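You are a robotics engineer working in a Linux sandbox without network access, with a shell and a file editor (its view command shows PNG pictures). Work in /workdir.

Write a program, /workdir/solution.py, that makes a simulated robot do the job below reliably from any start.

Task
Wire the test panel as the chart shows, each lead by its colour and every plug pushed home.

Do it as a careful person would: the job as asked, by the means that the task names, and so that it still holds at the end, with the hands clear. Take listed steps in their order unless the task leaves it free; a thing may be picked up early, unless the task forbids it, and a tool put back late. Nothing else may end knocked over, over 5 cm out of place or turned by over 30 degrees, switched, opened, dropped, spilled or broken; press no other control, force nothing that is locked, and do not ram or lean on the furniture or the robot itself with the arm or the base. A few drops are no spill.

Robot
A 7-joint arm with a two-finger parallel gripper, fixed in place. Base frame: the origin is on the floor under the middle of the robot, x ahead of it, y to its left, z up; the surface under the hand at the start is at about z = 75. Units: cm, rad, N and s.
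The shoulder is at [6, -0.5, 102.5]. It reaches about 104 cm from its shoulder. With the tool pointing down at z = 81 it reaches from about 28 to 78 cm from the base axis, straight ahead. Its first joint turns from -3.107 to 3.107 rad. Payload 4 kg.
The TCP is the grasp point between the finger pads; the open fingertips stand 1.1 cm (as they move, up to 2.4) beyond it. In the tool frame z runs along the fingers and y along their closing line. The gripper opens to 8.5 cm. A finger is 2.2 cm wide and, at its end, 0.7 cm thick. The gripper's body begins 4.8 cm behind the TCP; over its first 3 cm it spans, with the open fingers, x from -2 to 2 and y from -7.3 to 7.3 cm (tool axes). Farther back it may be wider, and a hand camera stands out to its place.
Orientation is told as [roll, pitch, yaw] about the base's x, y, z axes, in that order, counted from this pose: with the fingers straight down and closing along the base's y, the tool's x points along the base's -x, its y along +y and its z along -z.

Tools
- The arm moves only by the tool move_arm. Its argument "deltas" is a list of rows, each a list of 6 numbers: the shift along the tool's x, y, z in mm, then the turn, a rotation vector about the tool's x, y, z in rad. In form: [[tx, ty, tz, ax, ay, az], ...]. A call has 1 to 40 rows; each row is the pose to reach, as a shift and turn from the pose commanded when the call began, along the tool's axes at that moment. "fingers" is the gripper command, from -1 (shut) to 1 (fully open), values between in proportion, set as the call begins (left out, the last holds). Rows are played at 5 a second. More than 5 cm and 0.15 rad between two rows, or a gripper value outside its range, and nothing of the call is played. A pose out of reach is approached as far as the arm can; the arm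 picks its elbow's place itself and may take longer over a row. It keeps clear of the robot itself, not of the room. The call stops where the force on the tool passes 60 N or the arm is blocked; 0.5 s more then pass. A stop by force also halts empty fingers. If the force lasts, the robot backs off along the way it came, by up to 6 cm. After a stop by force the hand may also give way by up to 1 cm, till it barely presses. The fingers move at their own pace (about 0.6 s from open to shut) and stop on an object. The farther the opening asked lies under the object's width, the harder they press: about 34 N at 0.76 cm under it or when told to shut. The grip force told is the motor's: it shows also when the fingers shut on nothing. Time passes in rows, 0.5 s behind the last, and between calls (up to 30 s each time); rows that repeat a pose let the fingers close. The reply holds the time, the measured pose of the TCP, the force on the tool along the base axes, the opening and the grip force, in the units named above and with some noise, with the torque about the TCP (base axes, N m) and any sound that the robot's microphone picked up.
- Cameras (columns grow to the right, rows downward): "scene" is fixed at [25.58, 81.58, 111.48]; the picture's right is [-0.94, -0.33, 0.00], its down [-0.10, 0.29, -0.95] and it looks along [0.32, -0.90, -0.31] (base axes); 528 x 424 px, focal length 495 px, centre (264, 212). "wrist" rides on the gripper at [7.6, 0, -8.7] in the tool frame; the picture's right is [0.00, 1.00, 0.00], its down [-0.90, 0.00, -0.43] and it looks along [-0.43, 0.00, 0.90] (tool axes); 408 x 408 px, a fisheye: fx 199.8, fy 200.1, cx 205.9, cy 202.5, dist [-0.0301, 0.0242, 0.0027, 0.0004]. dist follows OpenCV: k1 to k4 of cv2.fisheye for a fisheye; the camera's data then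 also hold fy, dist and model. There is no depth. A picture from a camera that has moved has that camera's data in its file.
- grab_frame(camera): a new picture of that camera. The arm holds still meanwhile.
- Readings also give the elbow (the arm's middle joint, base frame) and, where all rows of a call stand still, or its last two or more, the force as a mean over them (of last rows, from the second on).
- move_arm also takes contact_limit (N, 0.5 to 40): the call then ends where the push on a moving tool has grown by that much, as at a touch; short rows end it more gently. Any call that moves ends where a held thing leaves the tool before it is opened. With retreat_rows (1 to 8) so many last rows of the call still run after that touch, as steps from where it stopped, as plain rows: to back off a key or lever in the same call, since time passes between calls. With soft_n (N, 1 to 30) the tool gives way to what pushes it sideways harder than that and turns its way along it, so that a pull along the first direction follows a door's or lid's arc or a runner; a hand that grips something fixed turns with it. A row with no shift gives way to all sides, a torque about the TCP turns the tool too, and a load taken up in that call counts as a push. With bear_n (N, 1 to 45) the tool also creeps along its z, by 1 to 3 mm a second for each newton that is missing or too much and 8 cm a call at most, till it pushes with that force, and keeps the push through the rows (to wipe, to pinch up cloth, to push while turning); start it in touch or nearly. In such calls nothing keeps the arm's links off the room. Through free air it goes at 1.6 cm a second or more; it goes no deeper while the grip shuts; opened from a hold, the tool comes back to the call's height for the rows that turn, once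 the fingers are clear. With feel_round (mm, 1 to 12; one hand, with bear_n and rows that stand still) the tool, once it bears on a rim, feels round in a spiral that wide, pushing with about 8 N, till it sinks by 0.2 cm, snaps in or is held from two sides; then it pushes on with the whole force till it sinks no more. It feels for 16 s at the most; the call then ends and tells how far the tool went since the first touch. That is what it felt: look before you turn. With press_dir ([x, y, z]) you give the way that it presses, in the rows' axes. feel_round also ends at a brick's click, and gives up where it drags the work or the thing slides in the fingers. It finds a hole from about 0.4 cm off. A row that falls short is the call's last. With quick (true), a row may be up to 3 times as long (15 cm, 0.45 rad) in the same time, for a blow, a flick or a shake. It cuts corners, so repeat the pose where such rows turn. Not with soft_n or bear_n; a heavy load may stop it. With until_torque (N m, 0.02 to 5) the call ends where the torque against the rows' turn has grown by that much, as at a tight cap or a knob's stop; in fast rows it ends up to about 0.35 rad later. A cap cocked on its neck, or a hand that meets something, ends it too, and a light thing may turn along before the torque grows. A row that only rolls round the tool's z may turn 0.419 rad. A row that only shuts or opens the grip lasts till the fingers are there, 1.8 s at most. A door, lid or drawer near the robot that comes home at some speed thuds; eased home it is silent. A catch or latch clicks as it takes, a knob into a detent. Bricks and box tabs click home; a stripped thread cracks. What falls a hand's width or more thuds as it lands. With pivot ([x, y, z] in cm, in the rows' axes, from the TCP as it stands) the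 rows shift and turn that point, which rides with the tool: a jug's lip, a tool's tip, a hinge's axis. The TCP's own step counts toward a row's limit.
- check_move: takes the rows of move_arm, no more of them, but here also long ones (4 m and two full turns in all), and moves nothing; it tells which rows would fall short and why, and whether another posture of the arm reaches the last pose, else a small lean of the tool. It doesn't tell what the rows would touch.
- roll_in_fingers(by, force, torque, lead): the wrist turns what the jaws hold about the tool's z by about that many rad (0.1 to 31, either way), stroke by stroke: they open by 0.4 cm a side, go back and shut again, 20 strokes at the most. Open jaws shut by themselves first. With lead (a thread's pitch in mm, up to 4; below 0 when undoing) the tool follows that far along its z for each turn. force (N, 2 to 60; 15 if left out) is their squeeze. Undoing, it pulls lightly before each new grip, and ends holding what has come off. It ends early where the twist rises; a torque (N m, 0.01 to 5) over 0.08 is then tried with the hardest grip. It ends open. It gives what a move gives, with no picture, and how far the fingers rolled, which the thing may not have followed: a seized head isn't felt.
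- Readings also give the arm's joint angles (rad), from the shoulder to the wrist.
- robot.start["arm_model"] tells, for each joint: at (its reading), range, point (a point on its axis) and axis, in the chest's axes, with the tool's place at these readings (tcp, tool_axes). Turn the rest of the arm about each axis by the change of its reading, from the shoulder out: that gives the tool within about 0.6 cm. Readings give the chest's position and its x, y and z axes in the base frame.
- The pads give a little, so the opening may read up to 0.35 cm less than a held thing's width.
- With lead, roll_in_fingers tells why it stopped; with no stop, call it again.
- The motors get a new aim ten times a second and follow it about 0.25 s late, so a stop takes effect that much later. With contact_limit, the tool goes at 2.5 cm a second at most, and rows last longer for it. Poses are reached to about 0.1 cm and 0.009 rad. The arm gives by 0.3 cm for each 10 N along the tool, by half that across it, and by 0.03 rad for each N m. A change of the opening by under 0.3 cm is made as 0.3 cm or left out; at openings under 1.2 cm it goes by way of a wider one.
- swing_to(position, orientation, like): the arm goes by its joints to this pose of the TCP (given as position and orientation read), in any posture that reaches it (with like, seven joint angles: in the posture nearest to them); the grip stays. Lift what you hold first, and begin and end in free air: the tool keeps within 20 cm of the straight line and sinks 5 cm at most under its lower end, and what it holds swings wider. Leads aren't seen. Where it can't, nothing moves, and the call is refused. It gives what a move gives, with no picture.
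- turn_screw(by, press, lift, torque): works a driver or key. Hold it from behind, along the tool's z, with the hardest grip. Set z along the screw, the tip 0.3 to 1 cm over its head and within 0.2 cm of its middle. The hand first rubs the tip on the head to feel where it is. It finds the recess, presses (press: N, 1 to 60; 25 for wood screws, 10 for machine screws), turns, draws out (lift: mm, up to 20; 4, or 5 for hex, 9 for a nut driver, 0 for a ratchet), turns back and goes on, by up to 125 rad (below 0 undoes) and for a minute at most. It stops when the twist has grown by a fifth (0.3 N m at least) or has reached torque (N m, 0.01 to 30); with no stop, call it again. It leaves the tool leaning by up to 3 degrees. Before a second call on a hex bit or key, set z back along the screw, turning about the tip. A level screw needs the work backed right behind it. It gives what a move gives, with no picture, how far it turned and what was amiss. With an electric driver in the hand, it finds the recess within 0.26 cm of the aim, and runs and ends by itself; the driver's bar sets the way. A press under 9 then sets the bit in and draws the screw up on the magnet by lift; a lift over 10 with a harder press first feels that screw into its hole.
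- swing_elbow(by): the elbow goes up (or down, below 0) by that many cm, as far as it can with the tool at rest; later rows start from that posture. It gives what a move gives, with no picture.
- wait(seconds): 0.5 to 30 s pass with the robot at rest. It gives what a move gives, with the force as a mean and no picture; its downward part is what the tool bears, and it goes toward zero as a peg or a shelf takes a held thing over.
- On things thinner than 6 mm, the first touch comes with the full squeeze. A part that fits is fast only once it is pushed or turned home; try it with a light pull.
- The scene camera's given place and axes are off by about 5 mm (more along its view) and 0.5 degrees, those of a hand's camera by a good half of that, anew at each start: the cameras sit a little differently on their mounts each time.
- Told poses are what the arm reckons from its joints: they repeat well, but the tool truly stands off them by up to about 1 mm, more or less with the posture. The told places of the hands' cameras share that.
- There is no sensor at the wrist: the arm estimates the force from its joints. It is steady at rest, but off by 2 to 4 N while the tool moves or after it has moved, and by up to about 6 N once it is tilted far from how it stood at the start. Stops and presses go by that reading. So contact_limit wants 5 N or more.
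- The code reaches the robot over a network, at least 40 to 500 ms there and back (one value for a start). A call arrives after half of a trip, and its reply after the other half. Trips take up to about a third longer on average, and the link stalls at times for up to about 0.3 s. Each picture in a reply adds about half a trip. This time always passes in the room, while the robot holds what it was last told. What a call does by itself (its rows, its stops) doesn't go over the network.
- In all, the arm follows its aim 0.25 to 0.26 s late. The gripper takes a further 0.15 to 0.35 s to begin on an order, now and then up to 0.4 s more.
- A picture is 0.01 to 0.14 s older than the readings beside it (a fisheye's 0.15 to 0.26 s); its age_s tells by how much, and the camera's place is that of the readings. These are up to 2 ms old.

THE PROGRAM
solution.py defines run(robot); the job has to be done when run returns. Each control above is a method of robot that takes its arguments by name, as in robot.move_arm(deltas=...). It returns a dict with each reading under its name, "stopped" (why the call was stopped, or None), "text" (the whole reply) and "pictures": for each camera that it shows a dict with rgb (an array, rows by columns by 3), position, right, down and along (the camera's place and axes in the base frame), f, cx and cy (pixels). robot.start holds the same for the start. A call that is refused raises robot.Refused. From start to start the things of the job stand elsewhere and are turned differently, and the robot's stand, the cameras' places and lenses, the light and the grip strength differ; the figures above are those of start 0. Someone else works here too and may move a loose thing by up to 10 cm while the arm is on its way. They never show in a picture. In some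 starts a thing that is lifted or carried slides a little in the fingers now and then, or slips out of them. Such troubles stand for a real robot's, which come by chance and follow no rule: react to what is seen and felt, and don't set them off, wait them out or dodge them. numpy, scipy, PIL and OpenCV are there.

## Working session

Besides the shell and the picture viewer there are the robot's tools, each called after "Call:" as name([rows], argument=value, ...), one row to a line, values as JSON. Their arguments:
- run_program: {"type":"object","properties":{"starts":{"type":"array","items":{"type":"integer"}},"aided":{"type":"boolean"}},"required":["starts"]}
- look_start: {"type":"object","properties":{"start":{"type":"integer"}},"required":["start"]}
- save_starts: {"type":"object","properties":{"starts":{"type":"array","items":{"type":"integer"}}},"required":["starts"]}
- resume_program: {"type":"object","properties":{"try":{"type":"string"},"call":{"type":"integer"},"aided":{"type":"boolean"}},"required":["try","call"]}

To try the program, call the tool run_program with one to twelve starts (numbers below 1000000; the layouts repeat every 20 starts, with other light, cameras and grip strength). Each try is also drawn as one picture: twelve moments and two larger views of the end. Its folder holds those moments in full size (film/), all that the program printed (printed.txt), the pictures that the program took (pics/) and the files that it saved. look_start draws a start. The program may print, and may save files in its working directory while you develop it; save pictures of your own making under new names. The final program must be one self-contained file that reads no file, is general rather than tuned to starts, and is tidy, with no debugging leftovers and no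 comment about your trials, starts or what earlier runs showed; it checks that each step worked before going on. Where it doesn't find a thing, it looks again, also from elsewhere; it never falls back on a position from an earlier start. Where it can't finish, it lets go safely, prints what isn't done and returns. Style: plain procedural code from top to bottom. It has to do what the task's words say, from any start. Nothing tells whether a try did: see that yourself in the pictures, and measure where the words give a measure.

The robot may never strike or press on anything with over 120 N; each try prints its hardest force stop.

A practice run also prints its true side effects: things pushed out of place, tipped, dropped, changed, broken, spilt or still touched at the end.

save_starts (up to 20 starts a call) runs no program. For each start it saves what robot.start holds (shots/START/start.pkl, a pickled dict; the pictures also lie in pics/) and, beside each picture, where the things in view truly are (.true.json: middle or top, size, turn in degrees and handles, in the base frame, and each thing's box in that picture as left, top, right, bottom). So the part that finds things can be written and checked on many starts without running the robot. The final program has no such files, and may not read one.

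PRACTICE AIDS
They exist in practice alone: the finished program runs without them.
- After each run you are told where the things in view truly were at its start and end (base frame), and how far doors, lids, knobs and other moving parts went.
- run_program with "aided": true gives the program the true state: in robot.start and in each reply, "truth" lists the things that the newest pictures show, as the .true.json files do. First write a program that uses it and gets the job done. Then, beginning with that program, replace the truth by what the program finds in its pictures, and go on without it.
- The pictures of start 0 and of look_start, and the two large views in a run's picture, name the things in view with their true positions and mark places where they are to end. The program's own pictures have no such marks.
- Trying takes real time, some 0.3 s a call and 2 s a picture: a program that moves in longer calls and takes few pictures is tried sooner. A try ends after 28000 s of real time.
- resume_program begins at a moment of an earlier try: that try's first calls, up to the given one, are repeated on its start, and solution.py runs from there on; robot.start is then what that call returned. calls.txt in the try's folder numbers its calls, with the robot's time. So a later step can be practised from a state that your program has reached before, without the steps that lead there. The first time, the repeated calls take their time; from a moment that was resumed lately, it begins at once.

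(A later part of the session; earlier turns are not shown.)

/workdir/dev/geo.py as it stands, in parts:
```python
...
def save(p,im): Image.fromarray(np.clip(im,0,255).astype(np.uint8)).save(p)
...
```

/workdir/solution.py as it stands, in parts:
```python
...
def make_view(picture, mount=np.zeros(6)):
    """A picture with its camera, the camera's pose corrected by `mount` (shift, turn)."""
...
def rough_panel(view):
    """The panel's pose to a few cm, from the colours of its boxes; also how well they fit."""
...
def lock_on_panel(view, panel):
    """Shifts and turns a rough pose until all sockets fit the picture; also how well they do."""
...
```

```bash
cd /workdir && sed -n 760,1220p solution.py
```

```text
    return note(job, job["robot"].move_arm(deltas=[[0] * 6] * rows, fingers=opening(width)))["width"]


def shut_gently(job, width):
    """Shuts the fingers on a thing of about that width, in steps, and rises off what gets under them."""
    load = job["reply"]["contact_force"][2]
    for gap in np.arange(job["reply"]["width"] - 0.4, max(width + 0.1, 1.3), -0.4):
        set_fingers(job, gap, 2)
        if job["reply"]["contact_force"][2] > load + 6:
            travel(job, [(job["tool"][0] + 0.15 * UP, job["tool"][1])])
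    job["width"] = set_fingers(job, 0)


def look(job):
    return make_view(job["robot"].grab_frame(camera="wrist")["pictures"]["wrist"], job["mount"])


# ---------------------------------------------------------------- looking

def measure_panel(job, scene):
    """Finds the panel, then fits its pose and the hand camera's mount to pictures from all round."""
    job["panel"], score = rough_panel(make_view(scene))
    if score < 0.15:
        return None
    side = np.sign(job["winding"])
    travel(job, [panel_pose(job, [-6, 0, 21], np.pi, -0.3)], side, rest=2)
    views = [look(job)]
    job["panel"], match = lock_on_panel(views[0], job["panel"])
    if match < 0.6:
        return None
    for point, swing, lean in [([0, 0, 9], np.pi, -0.6), ([0, -8 * side, 11], side * np.pi / 2, 0), ([-8, 0, 10], 0, 0),
                               ([-3, 0, 7], 0, 0.55), ([0, 8 * side, 11], -side * np.pi / 2, 0)]:
        travel(job, [panel_pose(job, point, swing, lean)], side, rest=2)
        views.append(look(job))
    job["panel"], job["mount"], count, error = adjust([view["raw"] for view in views], job["panel"])
    job["table"] = job["panel"]["at"][2] - PANEL_HEIGHT
    job["gains"] = colour_gains(views, job["panel"])
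    return views[4] if count >= 16 and error < 0.5 else None


def read_chart(job, view):
    """The sockets for each colour. White and red fit one link each; the chart's bars tell the other two."""
    foot = on_panel(job["panel"], [13, 0, -PANEL_HEIGHT])
    sheet = job["panel"]["axes"] @ turn([0, -0.94, 0])
    left, right = (project(view, plane_grid(foot, sheet, (3, 16), span, 3)) for span in ((2, 18), (-18, -2)))
    bars = colour_map(view, "blue", job["gains"]) - colour_map(view, "yellow", job["gains"])
    balance = sample(bars, left).sum() - sample(bars, right).sum()
    return dict(zip(("white", "red", "blue", "yellow") if balance > 0 else ("white", "red", "yellow", "blue"), LINKS))


def survey(job, colour, anchor, attempt):
    """Looks down on the table, from other places at each attempt. Lists the lead's loose plugs: (pose, picture)."""
    u, v = [(-25, 0), (-22, 7), (-27, -7)][attempt % 3]
    found, job["overview"] = [], []
    for side in [SOCKETS[anchor][1] + 6] if anchor else [18, -18]:
        travel(job, hop_to(job, panel_pose(job, [u, v + side, 16]), 18), rest=2, fingers=opening(3.0))
        view = look(job)
        job["overview"].append(view)
        for score, pose in spot_plugs(view, colour, job["gains"], job["panel"]):
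            if anchor and (pose[0] - on_panel(job["panel"], SOCKETS[anchor])) @ pose[1][:, 0] < 0:
                pose = nudged(pose, np.array([0, 0, 0, 0, 0, np.pi]))
            if not anchor or np.linalg.norm(pose[0] - on_panel(job["panel"], SOCKETS[anchor])) < 27:
                found.append((score - 0.004 * np.linalg.norm(pose[0] - view["at"]), pose, view))
    plugs = []
    for score, pose, view in sorted(found, key=lambda item: -item[0]):
        if score > 0.22 and all(np.linalg.norm(pose[0] - other[0]) > 5 for other, _ in plugs):
            plugs.append((pose, view))
    return plugs[:2 + attempt // 2]


def locate(job, colour, pose, first_view):
    """Looks closely from two sides at a spotted plug. Returns its pose and the pictures, or None."""
    middle, across = place_points(pose, [-1.3, 0, 0]), pose[1][:, 1]
    heading = np.arctan2(pose[1][1, 0], pose[1][0, 0])
    goals = [view_pose(job, middle, offset, heading) for offset in (9 * across, -9 * across)]
    views = []
    for goal in sorted(filter(None, goals), key=lambda goal: np.linalg.norm(goal[0] - job["tool"][0])):
        travel(job, hop_to(job, goal, 16 if job["seated"] else 8), rest=2)
        views.append(look(job))
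    views += [first_view] * (len(views) < 2)
    ray = (first_view["at"] - middle) / (first_view["at"] - middle)[2]
    slack = [1, 1, 1, 0.01, 0.5, 0.5]
    guesses = [nudged((pose[0] + ray * height, pose[1]), np.array([0, 0, 0, 0, pitch, 0]))
               for height, pitch in ((0, 0), (0.7, 0.3), (1.4, 0.6), (2.2, 0.9))]
    pose, _ = max((fit_outline(views, colour, job["gains"], guess, slack, (4.0,)) for guess in guesses), key=lambda fit: fit[1])
    fits = []
    for roll in (0, 0.8) if PLUGS[colour]["round"] else (0, 0.8, 1.57, -0.8):
        rolled, match = fit_outline(views, colour, job["gains"], (pose[0], pose[1] @ turn([roll, 0, 0])), slack, (3.0, 2.0))
        fits.append((*fit_faces(views, colour, rolled, [0.5, 0.5, 0.5, 0.7, 0.3, 0.3]), match))
    pose, cost, _ = min(fits, key=lambda fit: fit[1])
    if max(fit[2] for fit in fits) < 0.72 or not np.isfinite(cost):
        return None
    thick = PLUGS[colour]["grip"][2]
    if abs(pose[1][2, 0]) < 0.09 and place_points(pose, [-1.3, 0, 0])[2] - job["table"] < thick + 0.15:
        if abs(pose[1][2, 1]) < 0.25 or PLUGS[colour]["round"]:
            pose = (np.array([*pose[0][:2], job["table"] + thick]), turn(np.arctan2(pose[1][1, 0], pose[1][0, 0]) * UP))
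    return pose, views


def plugs_in_place(job):
    """The sockets in which pictures from two sides show a plug of the right colour."""
    shares = dict.fromkeys(SOCKETS, 0.0)
    for v in (9, -9):
        travel(job, hop_to(job, panel_pose(job, [-17, v, 12], 0, 0.5), 18), rest=2, fingers=opening(3.0))
        view = look(job)
        for colour, link in job["leads"].items():
            for socket in link:
                face = on_panel(job["panel"], SOCKETS[socket]) + plane_grid(
                    0, job["panel"]["axes"][:, [2, 1]], (0.8, 2.4), (-0.4, 0.4), 5)
                shares[socket] = max(shares[socket], sample(colour_map(view, colour, job["gains"]), project(view, face)).mean())
    return {socket for socket, share in shares.items() if share > 0.5}


# ---------------------------------------------------------------- taking and laying down

def still_there(job, colour, pose):
    """Whether a last look from close by shows the plug where it was."""
    view = look(job)
    seen, match = fit_outline([view], colour, job["gains"], pose, [1, 1, 1, 0.01, 0.05, 0.1], (3.0, 2.0))
    aside = np.cross(place_points(seen, [-1.3, 0, 0]) - place_points(pose, [-1.3, 0, 0]), unit(pose[0] - view["at"]))
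    return match > 0.6 and np.linalg.norm(aside) < 0.4


def square_grip(job, colour):
    """Whether the opening is that of a plug held by its narrow sides. A round-tipped one may be held any way."""
    _, wide, thick, _ = PLUGS[colour]["grip"]
    widest = np.hypot(wide, thick) if PLUGS[colour]["round"] else wide
    return 2 * wide - 0.2 < job["width"] < 2 * widest + 0.15


def take(job, colour, pose, plans, anyhow=False):
    """Grips a plug by the first of the plans that is in reach. Returns its pose in tool axes, or None."""
    for plan in plans:
        (point, axes), away = plan["tool"], plan["away"]
        way = hop_to(job, (point + 3 * away, axes), 14 if job["seated"] else 10)
        if in_reach(job, way + [(point, axes)]):
            break
    else:
        return None
    if not travel(job, way, rest=3, fingers=opening(plan["opening"])) or not still_there(job, colour, pose):
        return None
    travel(job, [(point + away, axes)], step=1.0)
    travel(job, [(point, axes)], rest=2, step=0.25, contact_limit=8)
    shut_gently(job, plan["width"])
    hold = ((plan["plug"] - job["tool"][0]) @ job["tool"][1] * [1, 0, 1], plan["hold"][1])
    good = 0.7 < job["width"] < 2.3 if anyhow else square_grip(job, colour) and (job["tool"][0] - point) @ away < 0.45
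    if not good:
        set_fingers(job, plan["opening"])
        travel(job, [eased(job, (point + 5 * away, axes))])
        return None
    travel(job, [eased(job, (point + 2 * away + 3 * UP, axes))], step=1.5)
    return hold


def holding(job):
    return abs(job["reply"]["width"] - job["width"]) < 0.2


def let_go(job):
    """Opens the fingers a little and draws them back: over the panel along the tool, over the table upward."""
    set_fingers(job, job["width"] + 1.2)
    point, axes = job["tool"]
    back = -axes[:, 2] if in_panel(job["panel"], point)[0] > BLOCKS["board"][0] else 0.5 * UP
    travel(job, [eased(job, (point + 7 * back, axes)), eased(job, (point + 12 * back + 4 * UP, axes))], step=2.5)


def lay_down(job, colour, hold, anchor):
    """Lays the held plug on a free spot, with its lead drawn out straight behind it."""
    point, axes = job["tool"]
    tool, forward = plan_rest(job, colour, hold, anchor) if job["reply"]["width"] > 0.15 else (None, None)
    lift = [(point + 4 * UP, axes)]
    ahead = job["panel"]["axes"][:, 0] * min(0, -14 - in_panel(job["panel"], point)[0])
    if not tool:
        travel(job, lift)
    elif anchor:
        travel(job, lift + [(point + 4 * UP + ahead / 2, axes), (tool[0] + 5 * UP, tool[1])], step=3)
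    else:
        travel(job, lift + [(point + 6 * UP + 1.5 * ahead, axes)], step=3)
        travel(job, hop_to(job, (tool[0] - 22 * forward + 25 * UP, tool[1]), 28), rest=6, step=3)
    if tool:
        travel(job, [(tool[0] + 2.5 * UP, tool[1])], step=2)
        travel(job, [tool], step=0.5, contact_limit=8)
        job["laid"] = job["tool"][0]
    let_go(job)


def fetch(job, colour, socket, anchor, attempt):
    """Takes a loose plug so that it can go into the socket. Returns its pose in tool axes, or None.

    A free lead whose plugs both lie badly is laid down anew instead.
    """
    slants = (50, 46, 42, 38) if SOCKETS[socket][0] > 0 else (50, 46, 42, 38, 34)
    options, awkward = [], None
    for rank, (pose, view) in enumerate(survey(job, colour, anchor, attempt)):
        plans = [] if anchor else plan_grip(job, colour, pose, clutter_map(job, [view], colour, pose[0]), slants)
        cost = plans[0]["cost"] if plans else 20
        if job["laid"] is not None and np.linalg.norm(pose[0] - job["laid"]) < 7:
            cost -= 20
        options.append((0.1 * rank + cost + 30 * (np.linalg.norm(pose[0] - job["tried"]) < 3.5), pose, view))
    for _, pose, view in sorted(options, key=lambda option: option[0]):
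        found = locate(job, colour, pose, view)
        if found:
            pose, clutter = found[0], clutter_map(job, found[1], colour, found[0][0])
            plans = plan_grip(job, colour, pose, clutter, slants)
            handy = pose[1][:2, 0] @ job["panel"]["axes"][:2, 0] < -0.5 * np.linalg.norm(pose[1][:2, 0]) if anchor else attempt % 3 < 2
            if handy and plans and plans[0]["cost"] < 6 + min(attempt, 2):
                job["tried"] = pose[0]
                return take(job, colour, pose, plans)
            if anchor:
                job["misses"] += 2
                return None
            awkward = awkward or (pose, clutter)
    hold = awkward and take(job, colour, awkward[0], plan_grip(job, colour, *awkward, (25, 12, 0), True), True)
    if hold:
        lay_down(job, colour, hold, None)
        job["misses"] = -1
    return None


# ---------------------------------------------------------------- plugging in

def plug_pose(job, hold, point, swing=180, pitch=88):
    """The tool's pose for a held plug at a point in panel axes. In degrees, the plug is turned by `swing`
    from pointing along u, and pitched down."""
    axes = turn(np.radians(swing) * UP) @ turn([0, np.radians(pitch), 0])
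    return tool_for(hold, on_panel(job["panel"], point), job["panel"]["axes"] @ axes)


def trail(job, hold, socket, way):
    """Lifts the whole lead and draws it to the socket in one of the TRAILS; its far plug stays on the table."""
    (u, v, w), (ahead, left, midway, aside, swing) = SOCKETS[socket], way
    point, axes = job["tool"]
    start = in_panel(job["panel"], point)
    stops = [plug_pose(job, hold, [u - share * ahead, v + np.interp(share, [0, 0.58, 1], [aside, midway, left]), height], swing, pitch)
             for share, height, pitch in ((0.7, 22, 50), (1, 22, 20), (0.86, 15.5, 25), (0.58, 8.5, 40), (0.23, 5, 73), (0, w + 4.5, 85))]
    if start[0] > BLOCKS["board"][0] and abs(start[1]) < 20:
        lift = [plug_pose(job, hold, [-8, start[1], 13], 180, 70), stops[0]]
    else:
        lift = [(point + 8 * UP, tool_axes(heading_of(axes))), plug_pose(job, hold, [-20, v + 12, 21], 90, 50)]
    travel(job, lift + [eased(job, stops[1])], rest=8, step=3)
    stops = stops[2:] + [plug_pose(job, hold, [u, v, w + 2.4])]
    return holding(job) and travel(job, [eased(job, pose) for pose in stops], step=1.5)


def carry(job, hold, socket):
    """Brings the second plug from the table to above its socket."""
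    u, v, w = SOCKETS[socket]
    between = (v + in_panel(job["panel"], job["tool"][0])[1]) / 2
    ways = [([-11, between, 6], 170, 55), ([-7, v, 7], 180, 85), ([u, v, 5], 180, 88), ([u, v, w + 2.4], 180, 88)]
    return holding(job) and travel(job, [eased(job, plug_pose(job, hold, *way)) for way in ways], step=2.0)


def push_line(job):
    """The way to aim a push: the slanted arm yields to the back, so it leans to the front."""
    return job["panel"]["axes"] @ unit(np.array([-0.25, 0, -1]))


def held_at(job, hold):
    """The held plug's place in panel axes."""
    return in_panel(job["panel"], place_points(job["tool"], hold[0]))


def press(job, hold, force, pitch=90):
    """Bears down on a plug in its socket, with the hand at that pitch, and eases off. Returns the plug's place."""
    axes = job["tool"][1]
    lean = turn_between(axes, plug_pose(job, hold, held_at(job, hold), 180, pitch)[1]) @ axes
    rows = [[0, 0, 0, *(share * lean).tolist()] for share in ramp(np.arange(22), -1, 5)]
    way = (push_line(job) @ axes).tolist()
    note(job, job["robot"].move_arm(deltas=rows, bear_n=job["idle"] + force, press_dir=way, pivot=hold[0].tolist()))
    note(job, job["robot"].move_arm(deltas=[[0] * 6] * 8, bear_n=max(job["idle"] + 3, 1), press_dir=way))
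    return held_at(job, hold)


def zero_force(job):
    """Keeps what the force along the push reads in free air."""
    job["idle"] = float(np.clip(-push_line(job) @ job["reply"]["contact_force"], -5, 6))


def withdraw(job):
    """Draws the held plug out of its socket. Tells whether it came."""
    point, axes = job["tool"]
    travel(job, [(point - 2.0 * push_line(job), axes)], step=0.25, contact_limit=35)
    came = "pop" in job["heard"] or job["tool"][0][2] > point[2] + 1.5
    job["heard"] -= {"pop", "snap"}
    return came


def prod(job, colour, hold, socket, shift):
    """Sets the plug down that far beside the socket's middle and bears on it lightly.

    Returns where its tip then is, counted from the socket.
    """
    place = np.array(SOCKETS[socket]) + [0, 0, PLUGS[colour]["tip"][0]]
    above = plug_pose(job, hold, place + [*shift, 0.45])
    point, axes = job["tool"]
    travel(job, [(point + max(0, above[0][2] + 0.3 - point[2]) * UP, axes), (above[0] + 0.3 * UP, above[1])], rest=1, step=0.5)
    travel(job, [above], rest=2)
    zero_force(job)
    point, axes = job["tool"][0] - 0.35 * UP, job["tool"][1]
    travel(job, [(point, axes), (point + 2.5 * push_line(job), axes)], step=0.15, contact_limit=12)
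    return held_at(job, hold) - place


def feel_rim(job, colour, hold, socket):
    """The height at which the tip stands on the socket's rim. A high reading may be the cable, so it tries both sides."""
    height = prod(job, colour, hold, socket, [0, -0.9])[2]
    return height if height < 0.25 else min(height, prod(job, colour, hold, socket, [0, 0.9])[2])


def seat(job, hold, socket, rim):
    """Presses a plug whose tip is in the hole, harder and askew if it jams. Returns its height, counted from `rim`."""
    for force, pitch in ((22, 90), (25, 94), (25, 86), (28, 92)):
        height = press(job, hold, force, pitch)[2] - SOCKETS[socket][2] - rim
        if "snap" in job["heard"] or height < 0.2:
            break
    return height


def push_home(job, colour, hold, socket):
    """Prods for the hole, always at the likeliest place, and pushes the plug in.

    Tells whether it clicked and sank by the length of its tip. It gives up where the plug sinks without a click,
    as on its own cable, or where the rim seems too low, as when the plug has slid in the fingers.
    """
    shifts = np.mgrid[-0.7:0.71:0.04, -0.6:0.61:0.04].reshape(2, -1).T

    def catch(spots):
        return np.exp(-(((spots[..., None, :] - shifts) / 0.11) ** 4).sum(-1))

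    chance, reach = np.exp(-0.5 * ((shifts / [0.2, 0.14]) ** 2).sum(1)), catch(shifts)
    job["heard"].discard("snap")
    for _ in range(3):
        rim = feel_rim(job, colour, hold, socket)
        for _ in range(9):
            if rim < -0.45 or not holding(job):
                return False
            shift = shifts[(reach @ chance).argmax()]
            tip = prod(job, colour, hold, socket, shift)
            chance *= (1 - 0.9 * catch(tip[:2])) * (1 - 0.3 * catch(shift))
            if tip[2] < rim - 0.27:
                height = seat(job, hold, socket, rim)
                if "snap" in job["heard"] and -0.45 < height < 0.1:
                    return True
                if not withdraw(job) or height < 0.2:
                    return False
                break
    return False


def regrip(job, colour, socket):
    """Grips the plug that sits in the socket. Returns its pose in tool axes, or None."""
    _, wide, thick, _ = PLUGS[colour]["grip"]
    hold = hold_for(np.radians(50), thick + 0.1, 0.5)
    point, axes = plug_pose(job, hold, SOCKETS[socket], 180, 90)
    if not travel(job, hop_to(job, (point - 12 * axes[:, 2] + 2 * UP, axes), 18), fingers=opening(2.8)):
        return None
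    travel(job, [(point - 4 * axes[:, 2], axes)], rest=2, step=2)
    zero_force(job)
    travel(job, [(point, axes)], rest=2, step=0.5, contact_limit=10)
    shut_gently(job, 2 * wide)
    if arrived(job, (point, axes), 0.4):
        if square_grip(job, colour):
            return hold
        if job["width"] < 0.7:
            job["seated"].discard(socket)
    let_go(job)
    return None


def pull_out(job, colour, socket):
    """Unplugs a lead to lay it anew. Returns the plug's pose in tool axes, or None."""
    hold = regrip(job, colour, socket)
    if not hold:
        return None
    point, axes = job["tool"]
    if not withdraw(job):
        let_go(job)
        return None
    travel(job, [(point + 3.5 * UP, axes)], step=0.5)
    job["seated"].discard(socket)
    return hold


def check_plugs(job):
    """Looks at the panel. Plugs that aren't seen, or all if one was heard to come loose, are felt and pressed."""
    unwind(job)
    doubtful = job["seated"] - plugs_in_place(job) or job["seated"] & set(SOCKETS if "pop" in job["heard"] else ())
    job["heard"].discard("pop")
    for colour, link in job["leads"].items():
        for socket in doubtful.intersection(link):
            hold = regrip(job, colour, socket)
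            if hold:
                press(job, hold, 24)
                let_go(job)
            else:
                job["seated"].discard(socket)


def wire_lead(job, colour):
    """Plugs in both ends of a lead. Where the second end is not to be had, it unplugs the first and lays it anew."""
    link, job["misses"], job["laid"] = job["leads"][colour], 0, None
    ways, relay = cycle(TRAILS[link[0]]), cycle((False, False, True))
    for _ in range(20):
        if "pop" in job["heard"]:
            check_plugs(job)
        inside = [socket for socket in link if socket in job["seated"]]
        if len(inside) == 2 or job["reply"]["time"] > PATIENCE:
            return
        unwind(job)
        anchor = inside[0] if inside and job["misses"] < 3 else None
        socket = link[1] if anchor == link[0] else link[0]
        tries = 1 if anchor else 2
        if inside and not anchor:
            hold, job["misses"] = pull_out(job, colour, inside[0]), 0
            tries = 0 if hold and next(relay) else tries
        else:
            hold = fetch(job, colour, socket, anchor, job["misses"])
        job["misses"] += 1
        if not hold:
            continue
        for _ in range(tries):
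            brought = holding(job) and (carry(job, hold, socket) if anchor else trail(job, hold, socket, next(ways)))
            if brought and push_home(job, colour, hold, socket):
                job["seated"].add(socket)
                job["misses"] = 0
                let_go(job)
                break
        else:
            lay_down(job, colour, hold, anchor)


def wire_panel(job):
    """Wires the leads in turn and checks them; what is missing gets two more rounds."""
    for _ in range(3):
        try:
            for colour in job["leads"]:
                wire_lead(job, colour)
            check_plugs(job)
            if len(job["seated"]) == len(SOCKETS):
                return
        except job["robot"].Refused:
            let_go(job)


def run(robot):
    job = {"robot": robot, "shoulder": shoulder_place(robot.start), "mount": np.zeros(6), "heard": set(),
           "seated": set(), "tried": np.zeros(3), "width": 3.0, "rng": np.random.default_rng(0)}
    note(job, robot.start)
    view = measure_panel(job, robot.start["pictures"]["scene"])
    for _ in range(2):
        view = view or measure_panel(job, robot.grab_frame(camera="scene")["pictures"]["scene"])
    if not view:
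        print("Nothing is wired: the panel was not found.")
        return
    job["leads"] = read_chart(job, view)
    wire_panel(job)
    missing = [socket for socket in SOCKETS if socket not in job["seated"]]
    print("Not done, no plug in: " + ", ".join(missing) if missing else "All four leads are plugged in.")
```

Call:
run_program(starts=[100,101,102,103,104,105,106,107,108,109])

```text
start 100: the program ran to its end; ended at 674 s after 284 calls; force stops 0; side effects: none; picture: runs/046_start100/film.png
truly, at the start (base frame, cm): blue lead middle [50.6, -17.6, 75.4]; blue plug middle [51.8, -2.8, 75.6], turned -4.0 degrees; blue plug middle [49.6, -32.4, 75.6], turned -4.0 degrees; yellow lead middle [45.6, 18.5, 75.5]; yellow plug middle [48.7, 32.9, 75.6], turned -8.0 degrees; yellow plug middle [40.8, 4.4, 75.6], turned -21.0 degrees; white lead middle [49.9, -3.6, 75.3]; white plug middle [53.3, 10.7, 75.4], turned -13.0 degrees; white plug middle [46.8, -17.9, 75.4], turned -13.0 degrees; red lead middle [43.5, 20.3, 75.3]; red plug middle [41.7, 34.9, 75.5], turned 6.0 degrees; red plug middle [46.0, 5.9, 75.5], turned 13.0 degrees
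truly, at the end (base frame, cm): blue lead middle [67.4, 15.7, 84.8]; blue plug middle [64.6, 19.7, 79.9], turned -90.0 degrees; blue plug middle [64.6, 11.3, 80.7], turned -90.0 degrees; yellow lead middle [67.9, -3.6, 84.0]; yellow plug middle [64.5, 2.3, 80.7], turned -90.0 degrees; yellow plug middle [64.6, -6.1, 79.9], turned -90.0 degrees; white lead middle [71.9, 14.4, 83.4]; white plug middle [68.6, 11.3, 80.8], turned 90.0 degrees; white plug middle [74.1, 20.7, 80.3], turned 90.0 degrees; red lead middle [74.3, -0.2, 85.0]; red plug middle [74.1, -6.6, 80.8], turned -180.0 degrees; red plug middle [68.6, 2.3, 80.8], turned -90.0 degrees; wiring chart middle [89.0, 3.1, 88.3], turned -89.0 degrees
All four leads are plugged in.

start 101: the program ran to its end; ended at 1306 s after 584 calls; force stops 0; side effects: none; picture: runs/046_start101/film.png
truly, at the start (base frame, cm): blue lead middle [43.1, 6.0, 75.4]; blue plug middle [48.4, 19.8, 75.6], turned -21.0 degrees; blue plug middle [37.5, -7.8, 75.6], turned -25.0 degrees; yellow lead middle [52.9, 35.2, 75.4]; yellow plug middle [47.7, 49.2, 75.6], turned 20.0 degrees; yellow plug middle [57.9, 21.3, 75.6], turned 20.0 degrees; white lead middle [61.8, 8.7, 75.3]; white plug middle [62.6, 23.3, 75.4], turned -3.0 degrees; white plug middle [61.2, -5.9, 75.4], turned -3.0 degrees; red lead middle [51.8, 26.6, 75.3]; red plug middle [53.4, 41.2, 75.5], turned -6.0 degrees; red plug middle [50.1, 12.0, 75.5], turned -9.0 degrees
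truly, at the end (base frame, cm): blue lead middle [70.7, 24.1, 83.8]; blue plug middle [69.6, 29.7, 79.9], turned -89.0 degrees; blue plug middle [69.6, 21.3, 80.7], turned -91.0 degrees; yellow lead middle [72.8, 6.6, 83.1]; yellow plug middle [69.6, 12.3, 80.7], turned -90.0 degrees; yellow plug middle [69.6, 3.9, 79.8], turned -90.0 degrees; white lead middle [77.0, 24.5, 83.4]; white plug middle [79.2, 30.7, 80.3], turned -90.0 degrees; white plug middle [73.6, 21.3, 80.8], turned -90.0 degrees; red lead middle [79.2, 9.8, 85.3]; red plug middle [79.1, 3.4, 80.8], turned -180.0 degrees; red plug middle [73.6, 12.3, 80.9], turned -90.0 degrees; wiring chart middle [94.3, 17.7, 88.3], turned -89.0 degrees
All four leads are plugged in.

start 102: the program ran to its end; ended at 696 s after 279 calls; force stops 0; side effects: none; picture: runs/046_start102/film.png
truly, at the start (base frame, cm): blue lead middle [46.3, -6.4, 75.4]; blue plug middle [46.2, 8.5, 75.6], turned 0.0 degrees; blue plug middle [46.5, -21.2, 75.6], turned 0.0 degrees; yellow lead middle [42.5, 27.2, 75.4]; yellow plug middle [48.8, 40.7, 75.6], turned -25.0 degrees; yellow plug middle [36.2, 13.8, 75.6], turned -25.0 degrees; white lead middle [57.5, -8.3, 75.3]; white plug middle [58.4, 6.3, 75.4], turned -3.0 degrees; white plug middle [56.7, -22.9, 75.4], turned -4.0 degrees; red lead middle [56.9, 27.2, 75.3]; red plug middle [59.4, 41.6, 75.5], turned -10.0 degrees; red plug middle [54.2, 12.8, 75.5], turned -10.0 degrees; wiring chart middle [89.9, 12.7, 88.3], turned -91.0 degrees
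truly, at the end (base frame, cm): blue lead middle [67.4, 20.7, 84.8]; blue plug middle [64.6, 24.7, 79.8], turned -90.0 degrees; blue plug middle [64.6, 16.3, 80.6], turned -90.0 degrees; yellow lead middle [67.1, 3.9, 87.3]; yellow plug middle [64.6, 7.3, 80.7], turned 91.0 degrees; yellow plug middle [64.6, -1.1, 79.8], turned -90.0 degrees; white lead middle [74.0, 19.0, 84.7]; white plug middle [74.1, 25.7, 80.2], turned -89.0 degrees; white plug middle [68.6, 16.3, 80.8], turned -91.0 degrees; red lead middle [71.7, 4.6, 83.6]; red plug middle [68.6, 7.3, 80.8], turned 89.0 degrees; red plug middle [74.1, -1.6, 80.8], turned 91.0 degrees; wiring chart middle [89.9, 12.7, 88.3], turned -91.0 degrees
All four leads are plugged in.

start 103: the program ran to its end; ended at 12 s after 8 calls; force stops 0; side effects: none; picture: runs/046_start103/film.png
truly, at the start (base frame, cm): blue lead middle [5.8, -37.8, 75.4]; blue plug middle [19.6, -32.4, 75.6], turned -68.0 degrees; blue plug middle [-8.0, -43.4, 75.6], turned -68.0 degrees; yellow lead middle [42.7, -39.3, 75.4]; yellow plug middle [56.9, -34.8, 75.6], turned -73.0 degrees; yellow plug middle [28.5, -43.6, 75.6], turned -73.0 degrees; white lead middle [-1.5, -47.3, 75.3]; white plug middle [13.2, -47.4, 75.4], turned -90.0 degrees; white plug middle [-16.1, -47.4, 75.4], turned -90.0 degrees; red lead middle [42.2, -51.3, 75.3]; red plug middle [56.7, -53.7, 75.5], turned -100.0 degrees; red plug middle [27.7, -48.6, 75.5], turned -100.0 degrees
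truly, at the end (base frame, cm): blue lead middle [5.8, -37.8, 75.4]; blue plug middle [19.6, -32.4, 75.6], turned -68.0 degrees; blue plug middle [-8.0, -43.4, 75.6], turned -68.0 degrees; yellow lead middle [42.7, -39.3, 75.4]; yellow plug middle [56.9, -34.8, 75.6], turned -73.0 degrees; yellow plug middle [28.5, -43.6, 75.6], turned -73.0 degrees; white lead middle [-1.5, -47.3, 75.3]; white plug middle [13.2, -47.4, 75.4], turned -90.0 degrees; white plug middle [-16.1, -47.4, 75.4], turned -90.0 degrees; red lead middle [42.2, -51.3, 75.3]; red plug middle [56.7, -53.7, 75.5], turned -100.0 degrees; red plug middle [27.7, -48.6, 75.5], turned -100.0 degrees; wiring chart middle [25.5, -85.0, 88.3], turned 180.0 degrees
Nothing is wired: the panel was not found.

start 104: the program ran to its end; ended at 657 s after 276 calls; force stops 0; side effects: none; picture: runs/046_start104/film.png
truly, at the start (base frame, cm): blue lead middle [40.5, 0.6, 75.4]; blue plug middle [45.6, 14.5, 75.6], turned -28.0 degrees; blue plug middle [37.0, -13.8, 75.6], turned -14.0 degrees; yellow lead middle [44.9, 17.4, 75.3]; yellow plug middle [47.7, 31.9, 75.6], turned -11.0 degrees; yellow plug middle [41.9, 2.8, 75.6], turned -12.0 degrees; white lead middle [53.8, -7.7, 75.3]; white plug middle [54.6, 6.9, 75.4], turned -3.0 degrees; white plug middle [53.1, -22.3, 75.4], turned -3.0 degrees; red lead middle [57.5, 24.4, 75.3]; red plug middle [57.0, 39.0, 75.5], turned 2.0 degrees; red plug middle [57.9, 9.7, 75.5], turned 2.0 degrees
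truly, at the end (base frame, cm): blue lead middle [68.1, 14.2, 85.4]; blue plug middle [64.6, 19.7, 79.8], turned -90.0 degrees; blue plug middle [64.6, 11.3, 80.6], turned -90.0 degrees; yellow lead middle [68.0, -3.6, 83.8]; yellow plug middle [64.6, 2.3, 80.6], turned -90.0 degrees; yellow plug middle [64.6, -6.1, 79.9], turned -90.0 degrees; white lead middle [74.1, 14.0, 84.9]; white plug middle [74.1, 20.7, 80.2], turned -90.0 degrees; white plug middle [68.6, 11.3, 80.8], turned -91.0 degrees; red lead middle [71.8, -0.5, 83.6]; red plug middle [68.6, 2.3, 80.8], turned 90.0 degrees; red plug middle [74.1, -6.6, 80.8], turned 90.0 degrees; wiring chart middle [89.3, 8.1, 88.3], turned -89.0 degrees
All four leads are plugged in.

start 105: the program ran to its end; ended at 752 s after 325 calls; force stops 0; side effects: none; picture: runs/046_start105/film.png
truly, at the start (base frame, cm): blue lead middle [10.1, -48.5, 75.5]; blue plug middle [24.0, -44.1, 75.6], turned -80.0 degrees; blue plug middle [-2.9, -55.6, 75.6], turned -58.0 degrees; yellow lead middle [46.8, -52.6, 75.4]; yellow plug middle [61.6, -52.9, 75.6], turned -91.0 degrees; yellow plug middle [31.9, -52.2, 75.6], turned -91.0 degrees; white lead middle [10.2, -49.0, 75.3]; white plug middle [24.5, -52.0, 75.4], turned -98.0 degrees; white plug middle [-4.4, -47.1, 75.4], turned -90.0 degrees; red lead middle [45.9, -43.5, 75.3]; red plug middle [59.4, -49.2, 75.5], turned -113.0 degrees; red plug middle [32.4, -37.7, 75.5], turned -113.0 degrees
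truly, at the end (base frame, cm): blue lead middle [35.1, -63.4, 84.1]; blue plug middle [31.2, -59.6, 80.6], turned 0.0 degrees; blue plug middle [39.6, -59.6, 79.9], turned 0.0 degrees; yellow lead middle [18.5, -60.4, 88.3]; yellow plug middle [13.9, -59.6, 79.8], turned -1.0 degrees; yellow plug middle [22.3, -59.6, 80.7], turned 180.0 degrees; white lead middle [34.4, -67.0, 83.4]; white plug middle [40.6, -69.2, 80.3], turned -180.0 degrees; white plug middle [31.3, -63.6, 80.8], turned 179.0 degrees; red lead middle [20.1, -65.0, 84.6]; red plug middle [13.4, -69.1, 80.8], turned 1.0 degrees; red plug middle [22.3, -63.6, 80.8], turned 180.0 degrees; wiring chart middle [28.8, -84.4, 88.3], turned 177.0 degrees
All four leads are plugged in.

start 106: the program ran to its end; ended at 681 s after 254 calls; force stops 0; side effects: none; picture: runs/046_start106/film.png
truly, at the start (base frame, cm): blue lead middle [15.7, -37.0, 75.4]; blue plug middle [29.3, -31.1, 75.6], turned -66.0 degrees; blue plug middle [2.2, -43.2, 75.6], turned -66.0 degrees; yellow lead middle [40.7, -45.9, 75.4]; yellow plug middle [55.5, -45.6, 75.6], turned -89.0 degrees; yellow plug middle [25.9, -46.1, 75.6], turned -89.0 degrees; white lead middle [2.7, -50.8, 75.3]; white plug middle [17.3, -52.4, 75.4], turned -96.0 degrees; white plug middle [-11.9, -49.4, 75.4], turned -96.0 degrees; red lead middle [37.4, -40.7, 75.3]; red plug middle [52.1, -41.0, 75.5], turned -91.0 degrees; red plug middle [22.8, -40.3, 75.5], turned -91.0 degrees
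truly, at the end (base frame, cm): blue lead middle [35.5, -62.2, 84.6]; blue plug middle [39.7, -59.6, 79.8], turned 180.0 degrees; blue plug middle [31.3, -59.6, 80.7], turned 180.0 degrees; yellow lead middle [16.4, -62.9, 83.8]; yellow plug middle [22.3, -59.5, 80.7], turned -180.0 degrees; yellow plug middle [13.9, -59.6, 79.8], turned 180.0 degrees; white lead middle [34.0, -69.1, 84.6]; white plug middle [40.7, -69.2, 80.3], turned -180.0 degrees; white plug middle [31.3, -63.6, 80.8], turned 179.0 degrees; red lead middle [19.3, -66.9, 83.6]; red plug middle [22.3, -63.6, 80.8], turned 0.0 degrees; red plug middle [13.4, -69.1, 80.8], turned 0.0 degrees; wiring chart middle [30.5, -84.4, 88.3], turned 178.0 degrees
All four leads are plugged in.

start 107: the program ran to its end; ended at 1330 s after 542 calls; force stops 0; side effects: none; picture: runs/046_start107/film.png
truly, at the start (base frame, cm): blue lead middle [40.1, -2.1, 75.4]; blue plug middle [43.7, 12.3, 75.6], turned -14.0 degrees; blue plug middle [36.7, -16.6, 75.6], turned -14.0 degrees; yellow lead middle [51.6, 18.2, 75.4]; yellow plug middle [52.0, 33.1, 75.6], turned -2.0 degrees; yellow plug middle [51.1, 3.4, 75.6], turned -2.0 degrees; white lead middle [57.2, -6.5, 75.3]; white plug middle [55.5, 8.1, 75.4], turned 7.0 degrees; white plug middle [59.0, -21.0, 75.4], turned 7.0 degrees; red lead middle [58.1, 32.7, 75.3]; red plug middle [57.5, 47.4, 75.5], turned 2.0 degrees; red plug middle [58.5, 18.0, 75.5], turned 2.0 degrees
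truly, at the end (base frame, cm): blue lead middle [67.3, 19.8, 83.4]; blue plug middle [64.6, 16.3, 80.6], turned 90.0 degrees; blue plug middle [64.6, 24.7, 79.8], turned 89.0 degrees; yellow lead middle [67.4, 0.9, 84.2]; yellow plug middle [64.6, 7.3, 80.7], turned -90.0 degrees; yellow plug middle [64.6, -1.1, 79.9], turned -90.0 degrees; white lead middle [73.9, 19.2, 84.6]; white plug middle [74.0, 25.7, 80.3], turned -91.0 degrees; white plug middle [68.6, 16.3, 80.8], turned -91.0 degrees; red lead middle [71.8, 4.3, 83.5]; red plug middle [68.6, 7.3, 80.8], turned 90.0 degrees; red plug middle [74.0, -1.6, 80.8], turned 90.0 degrees; wiring chart middle [88.9, 3.0, 88.3], turned -93.0 degrees
All four leads are plugged in.

start 108: the program ran to its end; ended at 864 s after 384 calls; force stops 0; side effects: none; picture: runs/046_start108/film.png
truly, at the start (base frame, cm): blue lead middle [46.2, 1.8, 75.4]; blue plug middle [50.7, 16.0, 75.6], turned -17.0 degrees; blue plug middle [41.8, -12.4, 75.6], turned -17.0 degrees; yellow lead middle [54.3, 32.3, 75.4]; yellow plug middle [51.8, 47.0, 75.6], turned 9.0 degrees; yellow plug middle [56.6, 17.7, 75.6], turned 9.0 degrees; white lead middle [58.5, -2.4, 75.3]; white plug middle [60.7, 12.1, 75.4], turned -8.0 degrees; white plug middle [56.6, -16.9, 75.4], turned -8.0 degrees; red lead middle [48.0, 23.9, 75.3]; red plug middle [49.7, 38.5, 75.5], turned -7.0 degrees; red plug middle [46.0, 9.4, 75.5], turned -7.0 degrees
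truly, at the end (base frame, cm): blue lead middle [72.3, 25.8, 84.5]; blue plug middle [69.6, 21.3, 80.6], turned 90.0 degrees; blue plug middle [69.6, 29.7, 79.9], turned 90.0 degrees; yellow lead middle [72.9, 6.4, 83.9]; yellow plug middle [69.6, 12.3, 80.7], turned -89.0 degrees; yellow plug middle [69.6, 3.9, 79.9], turned -90.0 degrees; white lead middle [78.9, 24.1, 84.3]; white plug middle [79.1, 30.7, 80.2], turned -89.0 degrees; white plug middle [73.6, 21.3, 80.9], turned -92.0 degrees; red lead middle [77.0, 9.3, 83.6]; red plug middle [73.6, 12.3, 80.8], turned 90.0 degrees; red plug middle [79.2, 3.4, 80.8], turned 90.0 degrees; wiring chart middle [94.0, 15.1, 88.3], turned -92.0 degrees
All four leads are plugged in.

start 109: the program ran to its end; ended at 607 s after 252 calls; force stops 0; side effects: none; picture: runs/046_start109/film.png
truly, at the start (base frame, cm): blue lead middle [39.3, 1.8, 75.4]; blue plug middle [43.3, 16.1, 75.6], turned -15.0 degrees; blue plug middle [35.5, -12.5, 75.6], turned -15.0 degrees; yellow lead middle [47.6, 27.7, 75.4]; yellow plug middle [46.0, 42.4, 75.6], turned 6.0 degrees; yellow plug middle [49.3, 13.0, 75.6], turned 9.0 degrees; white lead middle [45.7, 6.5, 75.3]; white plug middle [49.9, 20.5, 75.4], turned -16.0 degrees; white plug middle [41.7, -7.6, 75.4], turned -16.0 degrees; red lead middle [55.6, 37.5, 75.3]; red plug middle [54.7, 52.2, 75.5], turned 3.0 degrees; red plug middle [56.4, 22.9, 75.5], turned 3.0 degrees
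truly, at the end (base frame, cm): blue lead middle [67.4, 25.7, 84.9]; blue plug middle [64.6, 29.7, 79.9], turned -89.0 degrees; blue plug middle [64.6, 21.3, 80.6], turned -91.0 degrees; yellow lead middle [68.0, 6.5, 83.7]; yellow plug middle [64.6, 12.3, 80.7], turned -89.0 degrees; yellow plug middle [64.6, 3.9, 79.8], turned -91.0 degrees; white lead middle [74.0, 24.1, 84.8]; white plug middle [74.1, 30.7, 80.2], turned -90.0 degrees; white plug middle [68.6, 21.3, 80.9], turned -91.0 degrees; red lead middle [71.9, 9.5, 83.6]; red plug middle [68.6, 12.3, 80.8], turned 90.0 degrees; red plug middle [74.1, 3.4, 80.8], turned 90.0 degrees; wiring chart middle [88.4, 25.8, 88.3], turned -91.0 degrees
All four leads are plugged in.
```

```bash
cd /workdir && ls runs/046_start103 runs/046_start103/pics && cat runs/046_start103/calls.txt | cut -c1-250 && cat runs/046_start103/printed.txt
```

```text
runs/046_start103:
calls.txt
film
film.png
pics
printed.txt
solution.py

runs/046_start103/pics:
000_scene.json
000_scene.png
000_wrist.json
000_wrist.png
002_wrist.json
002_wrist.png
003_scene.json
003_scene.png
005_wrist.json
005_wrist.png
006_scene.json
006_scene.png
008_wrist.json
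008_wrist.png
1 4.1 s move_arm
2 4.2 s grab_frame
3 6.1 s grab_frame
4 8.1 s move_arm
5 8.3 s grab_frame
6 9.9 s grab_frame
7 11.9 s move_arm
8 12.0 s grab_frame
Nothing is wired: the panel was not found.
```

View /workdir/runs/046_start103/film.png

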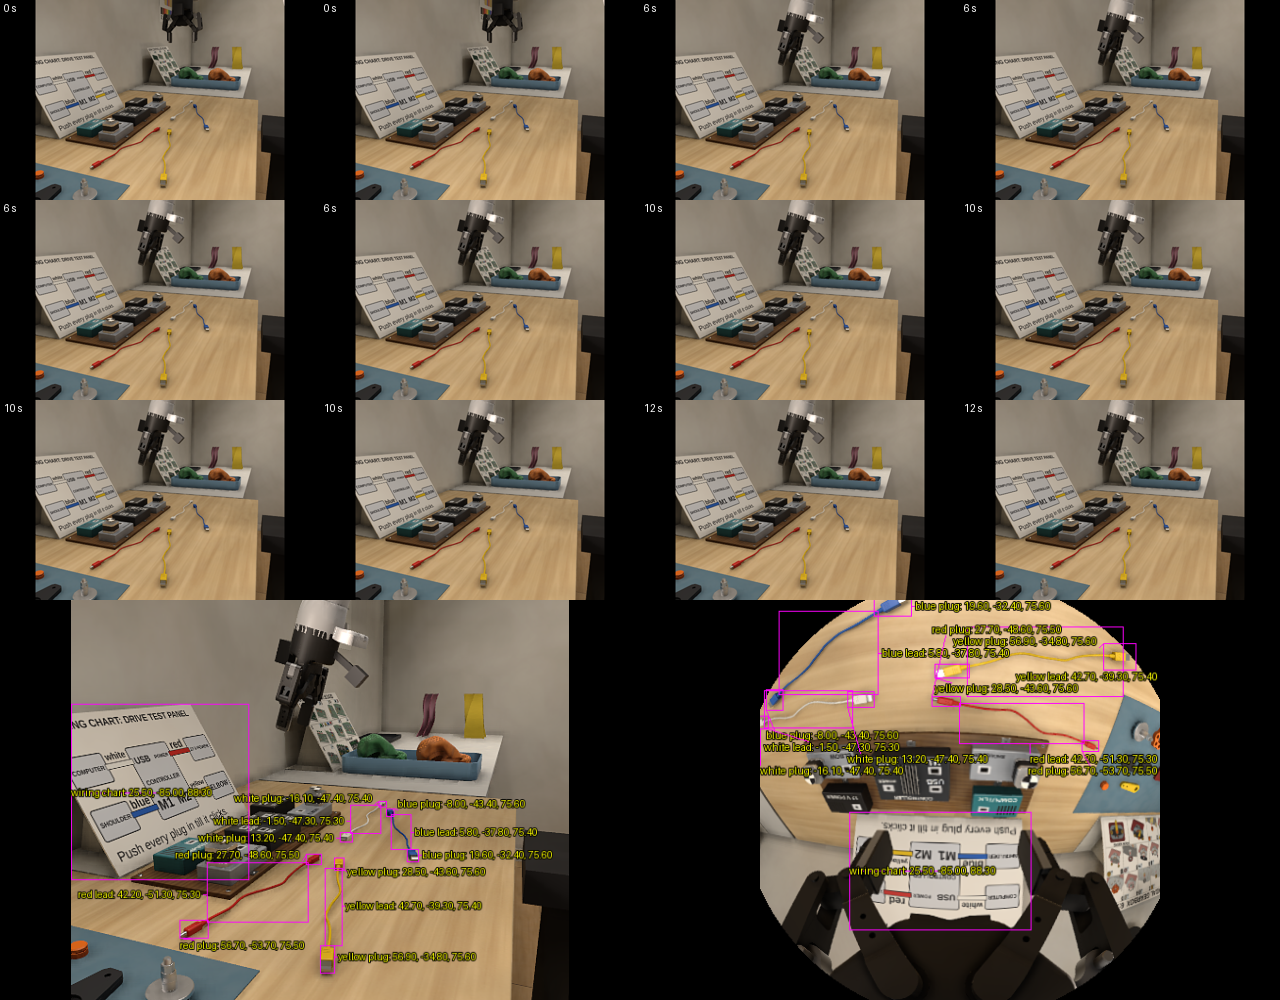

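```bash
cd /workdir && ls dev && cat dev/final.py && cat dev/mk.py && cat runs/046_start103/pics/002_wrist.json && ls shots | head -100 | tr '\n' ' '
```

```text
ba0.pkl
ba0.py
base.py
crop.py
dbg.py
e1.py
ed.py
final.py
geo.py
hist.py
ik.py
lg.sh
lib.py
loose.py
m_a.py
m_p.py
m_q.py
m_t.py
main1.py
main2.py
main3.py
main4.py
main5.py
main5x.py
main6.py
main7.py
main8.py
mk.py
pan.py
pf.py
pl.sh
pp.sh
pq.sh
pr.py
pre.py
pre2.py
pu.py
resume.py
show.py
sm.py
t1.py
t10.py
t11.py
t12.py
t13.py
t14.py
t15.py
t16.py
t2.py
t3.py
t4.py
t5.py
t6.py
t7.py
t8.py
t9.py
tags.py
tr.sh
trs.py
"""final.py: builds solution.py from the parts without the development lines"""
import glob,re
text=''.join(open(f).read() for f in sorted(glob.glob('parts/p*.py')))
lines=[l for l in text.split('\n') if not re.match(r'\s*(say|peek|report|check_hold)\(|\s*job\["colour"\] =',l)]
text='\n'.join(lines)
for a,b in (('for attempt in range(20):','for _ in range(20):'),('def seat(job, colour, hold','def seat(job, hold'),('seat(job, colour, hold','seat(job, hold')):
    assert text.count(a)==1,a; text=text.replace(a,b)
compile(text,'solution.py','exec'); open('solution.py','w').write(text)
print(len(lines),'lines; longest',max(map(len,lines)))
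"""mk.py main [run_start time]: builds solution.py; with a run, embeds the job state at that time and prints the call number"""
import sys,glob,pickle
text=''.join(open(f).read() for f in sorted(glob.glob('parts/p*.py')))+open('dev/dbg.py').read()
if len(sys.argv)>2:
    n,s=sys.argv[2].split('_'); run=f'runs/{int(n):03d}_start{s}'; t=float(sys.argv[3])
    jobs=pickle.load(open(run+'/jobs.pkl','rb')); key=min(jobs,key=lambda k:abs(k-t))
    text+='\nSTATE = %r\n'%jobs[key]
    calls=[l.split() for l in open(run+'/calls.txt') if l[0].isdigit()]
    print(run,min((c for c in calls if c[3]=='move_arm'),key=lambda c:abs(float(c[1])-key)),key)
text+=open(f'dev/{sys.argv[1]}.py').read()
compile(text,'solution.py','exec'); open('solution.py','w').write(text)
{"position": [29.21, -41.24, 106.39], "right": [0.9987, 0.0517, -0.0002], "down": [0.0383, -0.7375, 0.6743], "along": [0.0347, -0.6734, -0.7384], "f": 199.8, "cx": 205.9, "cy": 202.5, "fy": 200.1, "dist": [-0.0301, 0.0242, 0.0027, 0.0004], "model": "fisheye", "age_s": 0.253}0 1 10 11 12 13 14 15 16 17 18 19 2 3 4 5 6 7 8 9 
```

```bash
cd /workdir && cat > dev/lk.py <<'EOF'
import sys,json,glob,numpy as np,cv2
sys.path.insert(0,'.')
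import solution as S
from PIL import Image
def load(p):
    d=json.load(open(p+'.json')); d['rgb']=np.array(Image.open(p+'.png').convert('RGB')); return d
if __name__=='__main__':
  for run in sys.argv[1:]:
    sc=load(run+'/pics/000_scene'); w=load(run+'/pics/002_wrist')
    p,s=S.rough_panel(S.make_view(sc))
    q,m=S.lock_on_panel(S.make_view(w),p)
    yaw=lambda a: np.degrees(np.arctan2(a['axes'][1,0],a['axes'][0,0]))
    print(run,p['at'].round(1),round(yaw(p),1),round(s,2),'->',q['at'].round(1),round(yaw(q),1),round(m,2))
EOF
python3 dev/lk.py runs/046_start10*; python3 -c "
from PIL import Image
a=Image.open('runs/046_start103/pics/002_wrist.png').resize((816,816),Image.LANCZOS); b=Image.open('runs/046_start103/pics/000_scene.png').resize((1016,816),Image.LANCZOS)
c=Image.new('RGB',(1832,816)); c.paste(a,(0,0)); c.paste(b,(816,0)); c.save('pics/s103.png')"
```

```text
runs/046_start100 [64.   6.  79.4] 0.0 0.77 -> [67.   6.5 79.4] 0.0 0.93
runs/046_start101 [68.  13.  79.4] 0.0 0.84 -> [71.5 16.8 79.4] 0.0 0.91
runs/046_start102 [63.  15.  79.4] 0.0 0.81 -> [66.5 11.8 79.4] 0.0 0.9
runs/046_start103 [ 30.  -57.   79.4] -87.0 0.82 -> [ 30.1 -62.9  79.4] -99.0 0.39
runs/046_start104 [65.   5.  79.4] 0.0 0.7 -> [66.9  7.1 79.4] -1.0 0.91
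runs/046_start105 [ 31.  -59.   79.4] -87.0 0.83 -> [ 26.3 -61.7  79.4] -90.0 0.91
runs/046_start106 [ 25.  -58.   79.4] -93.0 0.83 -> [ 26.8 -61.5  79.4] -90.0 0.88
runs/046_start107 [62.  16.  79.4] 0.0 0.82 -> [66.8 11.5 79.4] 0.0 0.92
runs/046_start108 [70.  15.  79.4] 0.0 0.79 -> [71.7 16.8 79.4] 0.0 0.92
runs/046_start109 [62.  21.  79.4] 0.0 0.84 -> [67.2 16.5 79.4] 0.0 0.92
```

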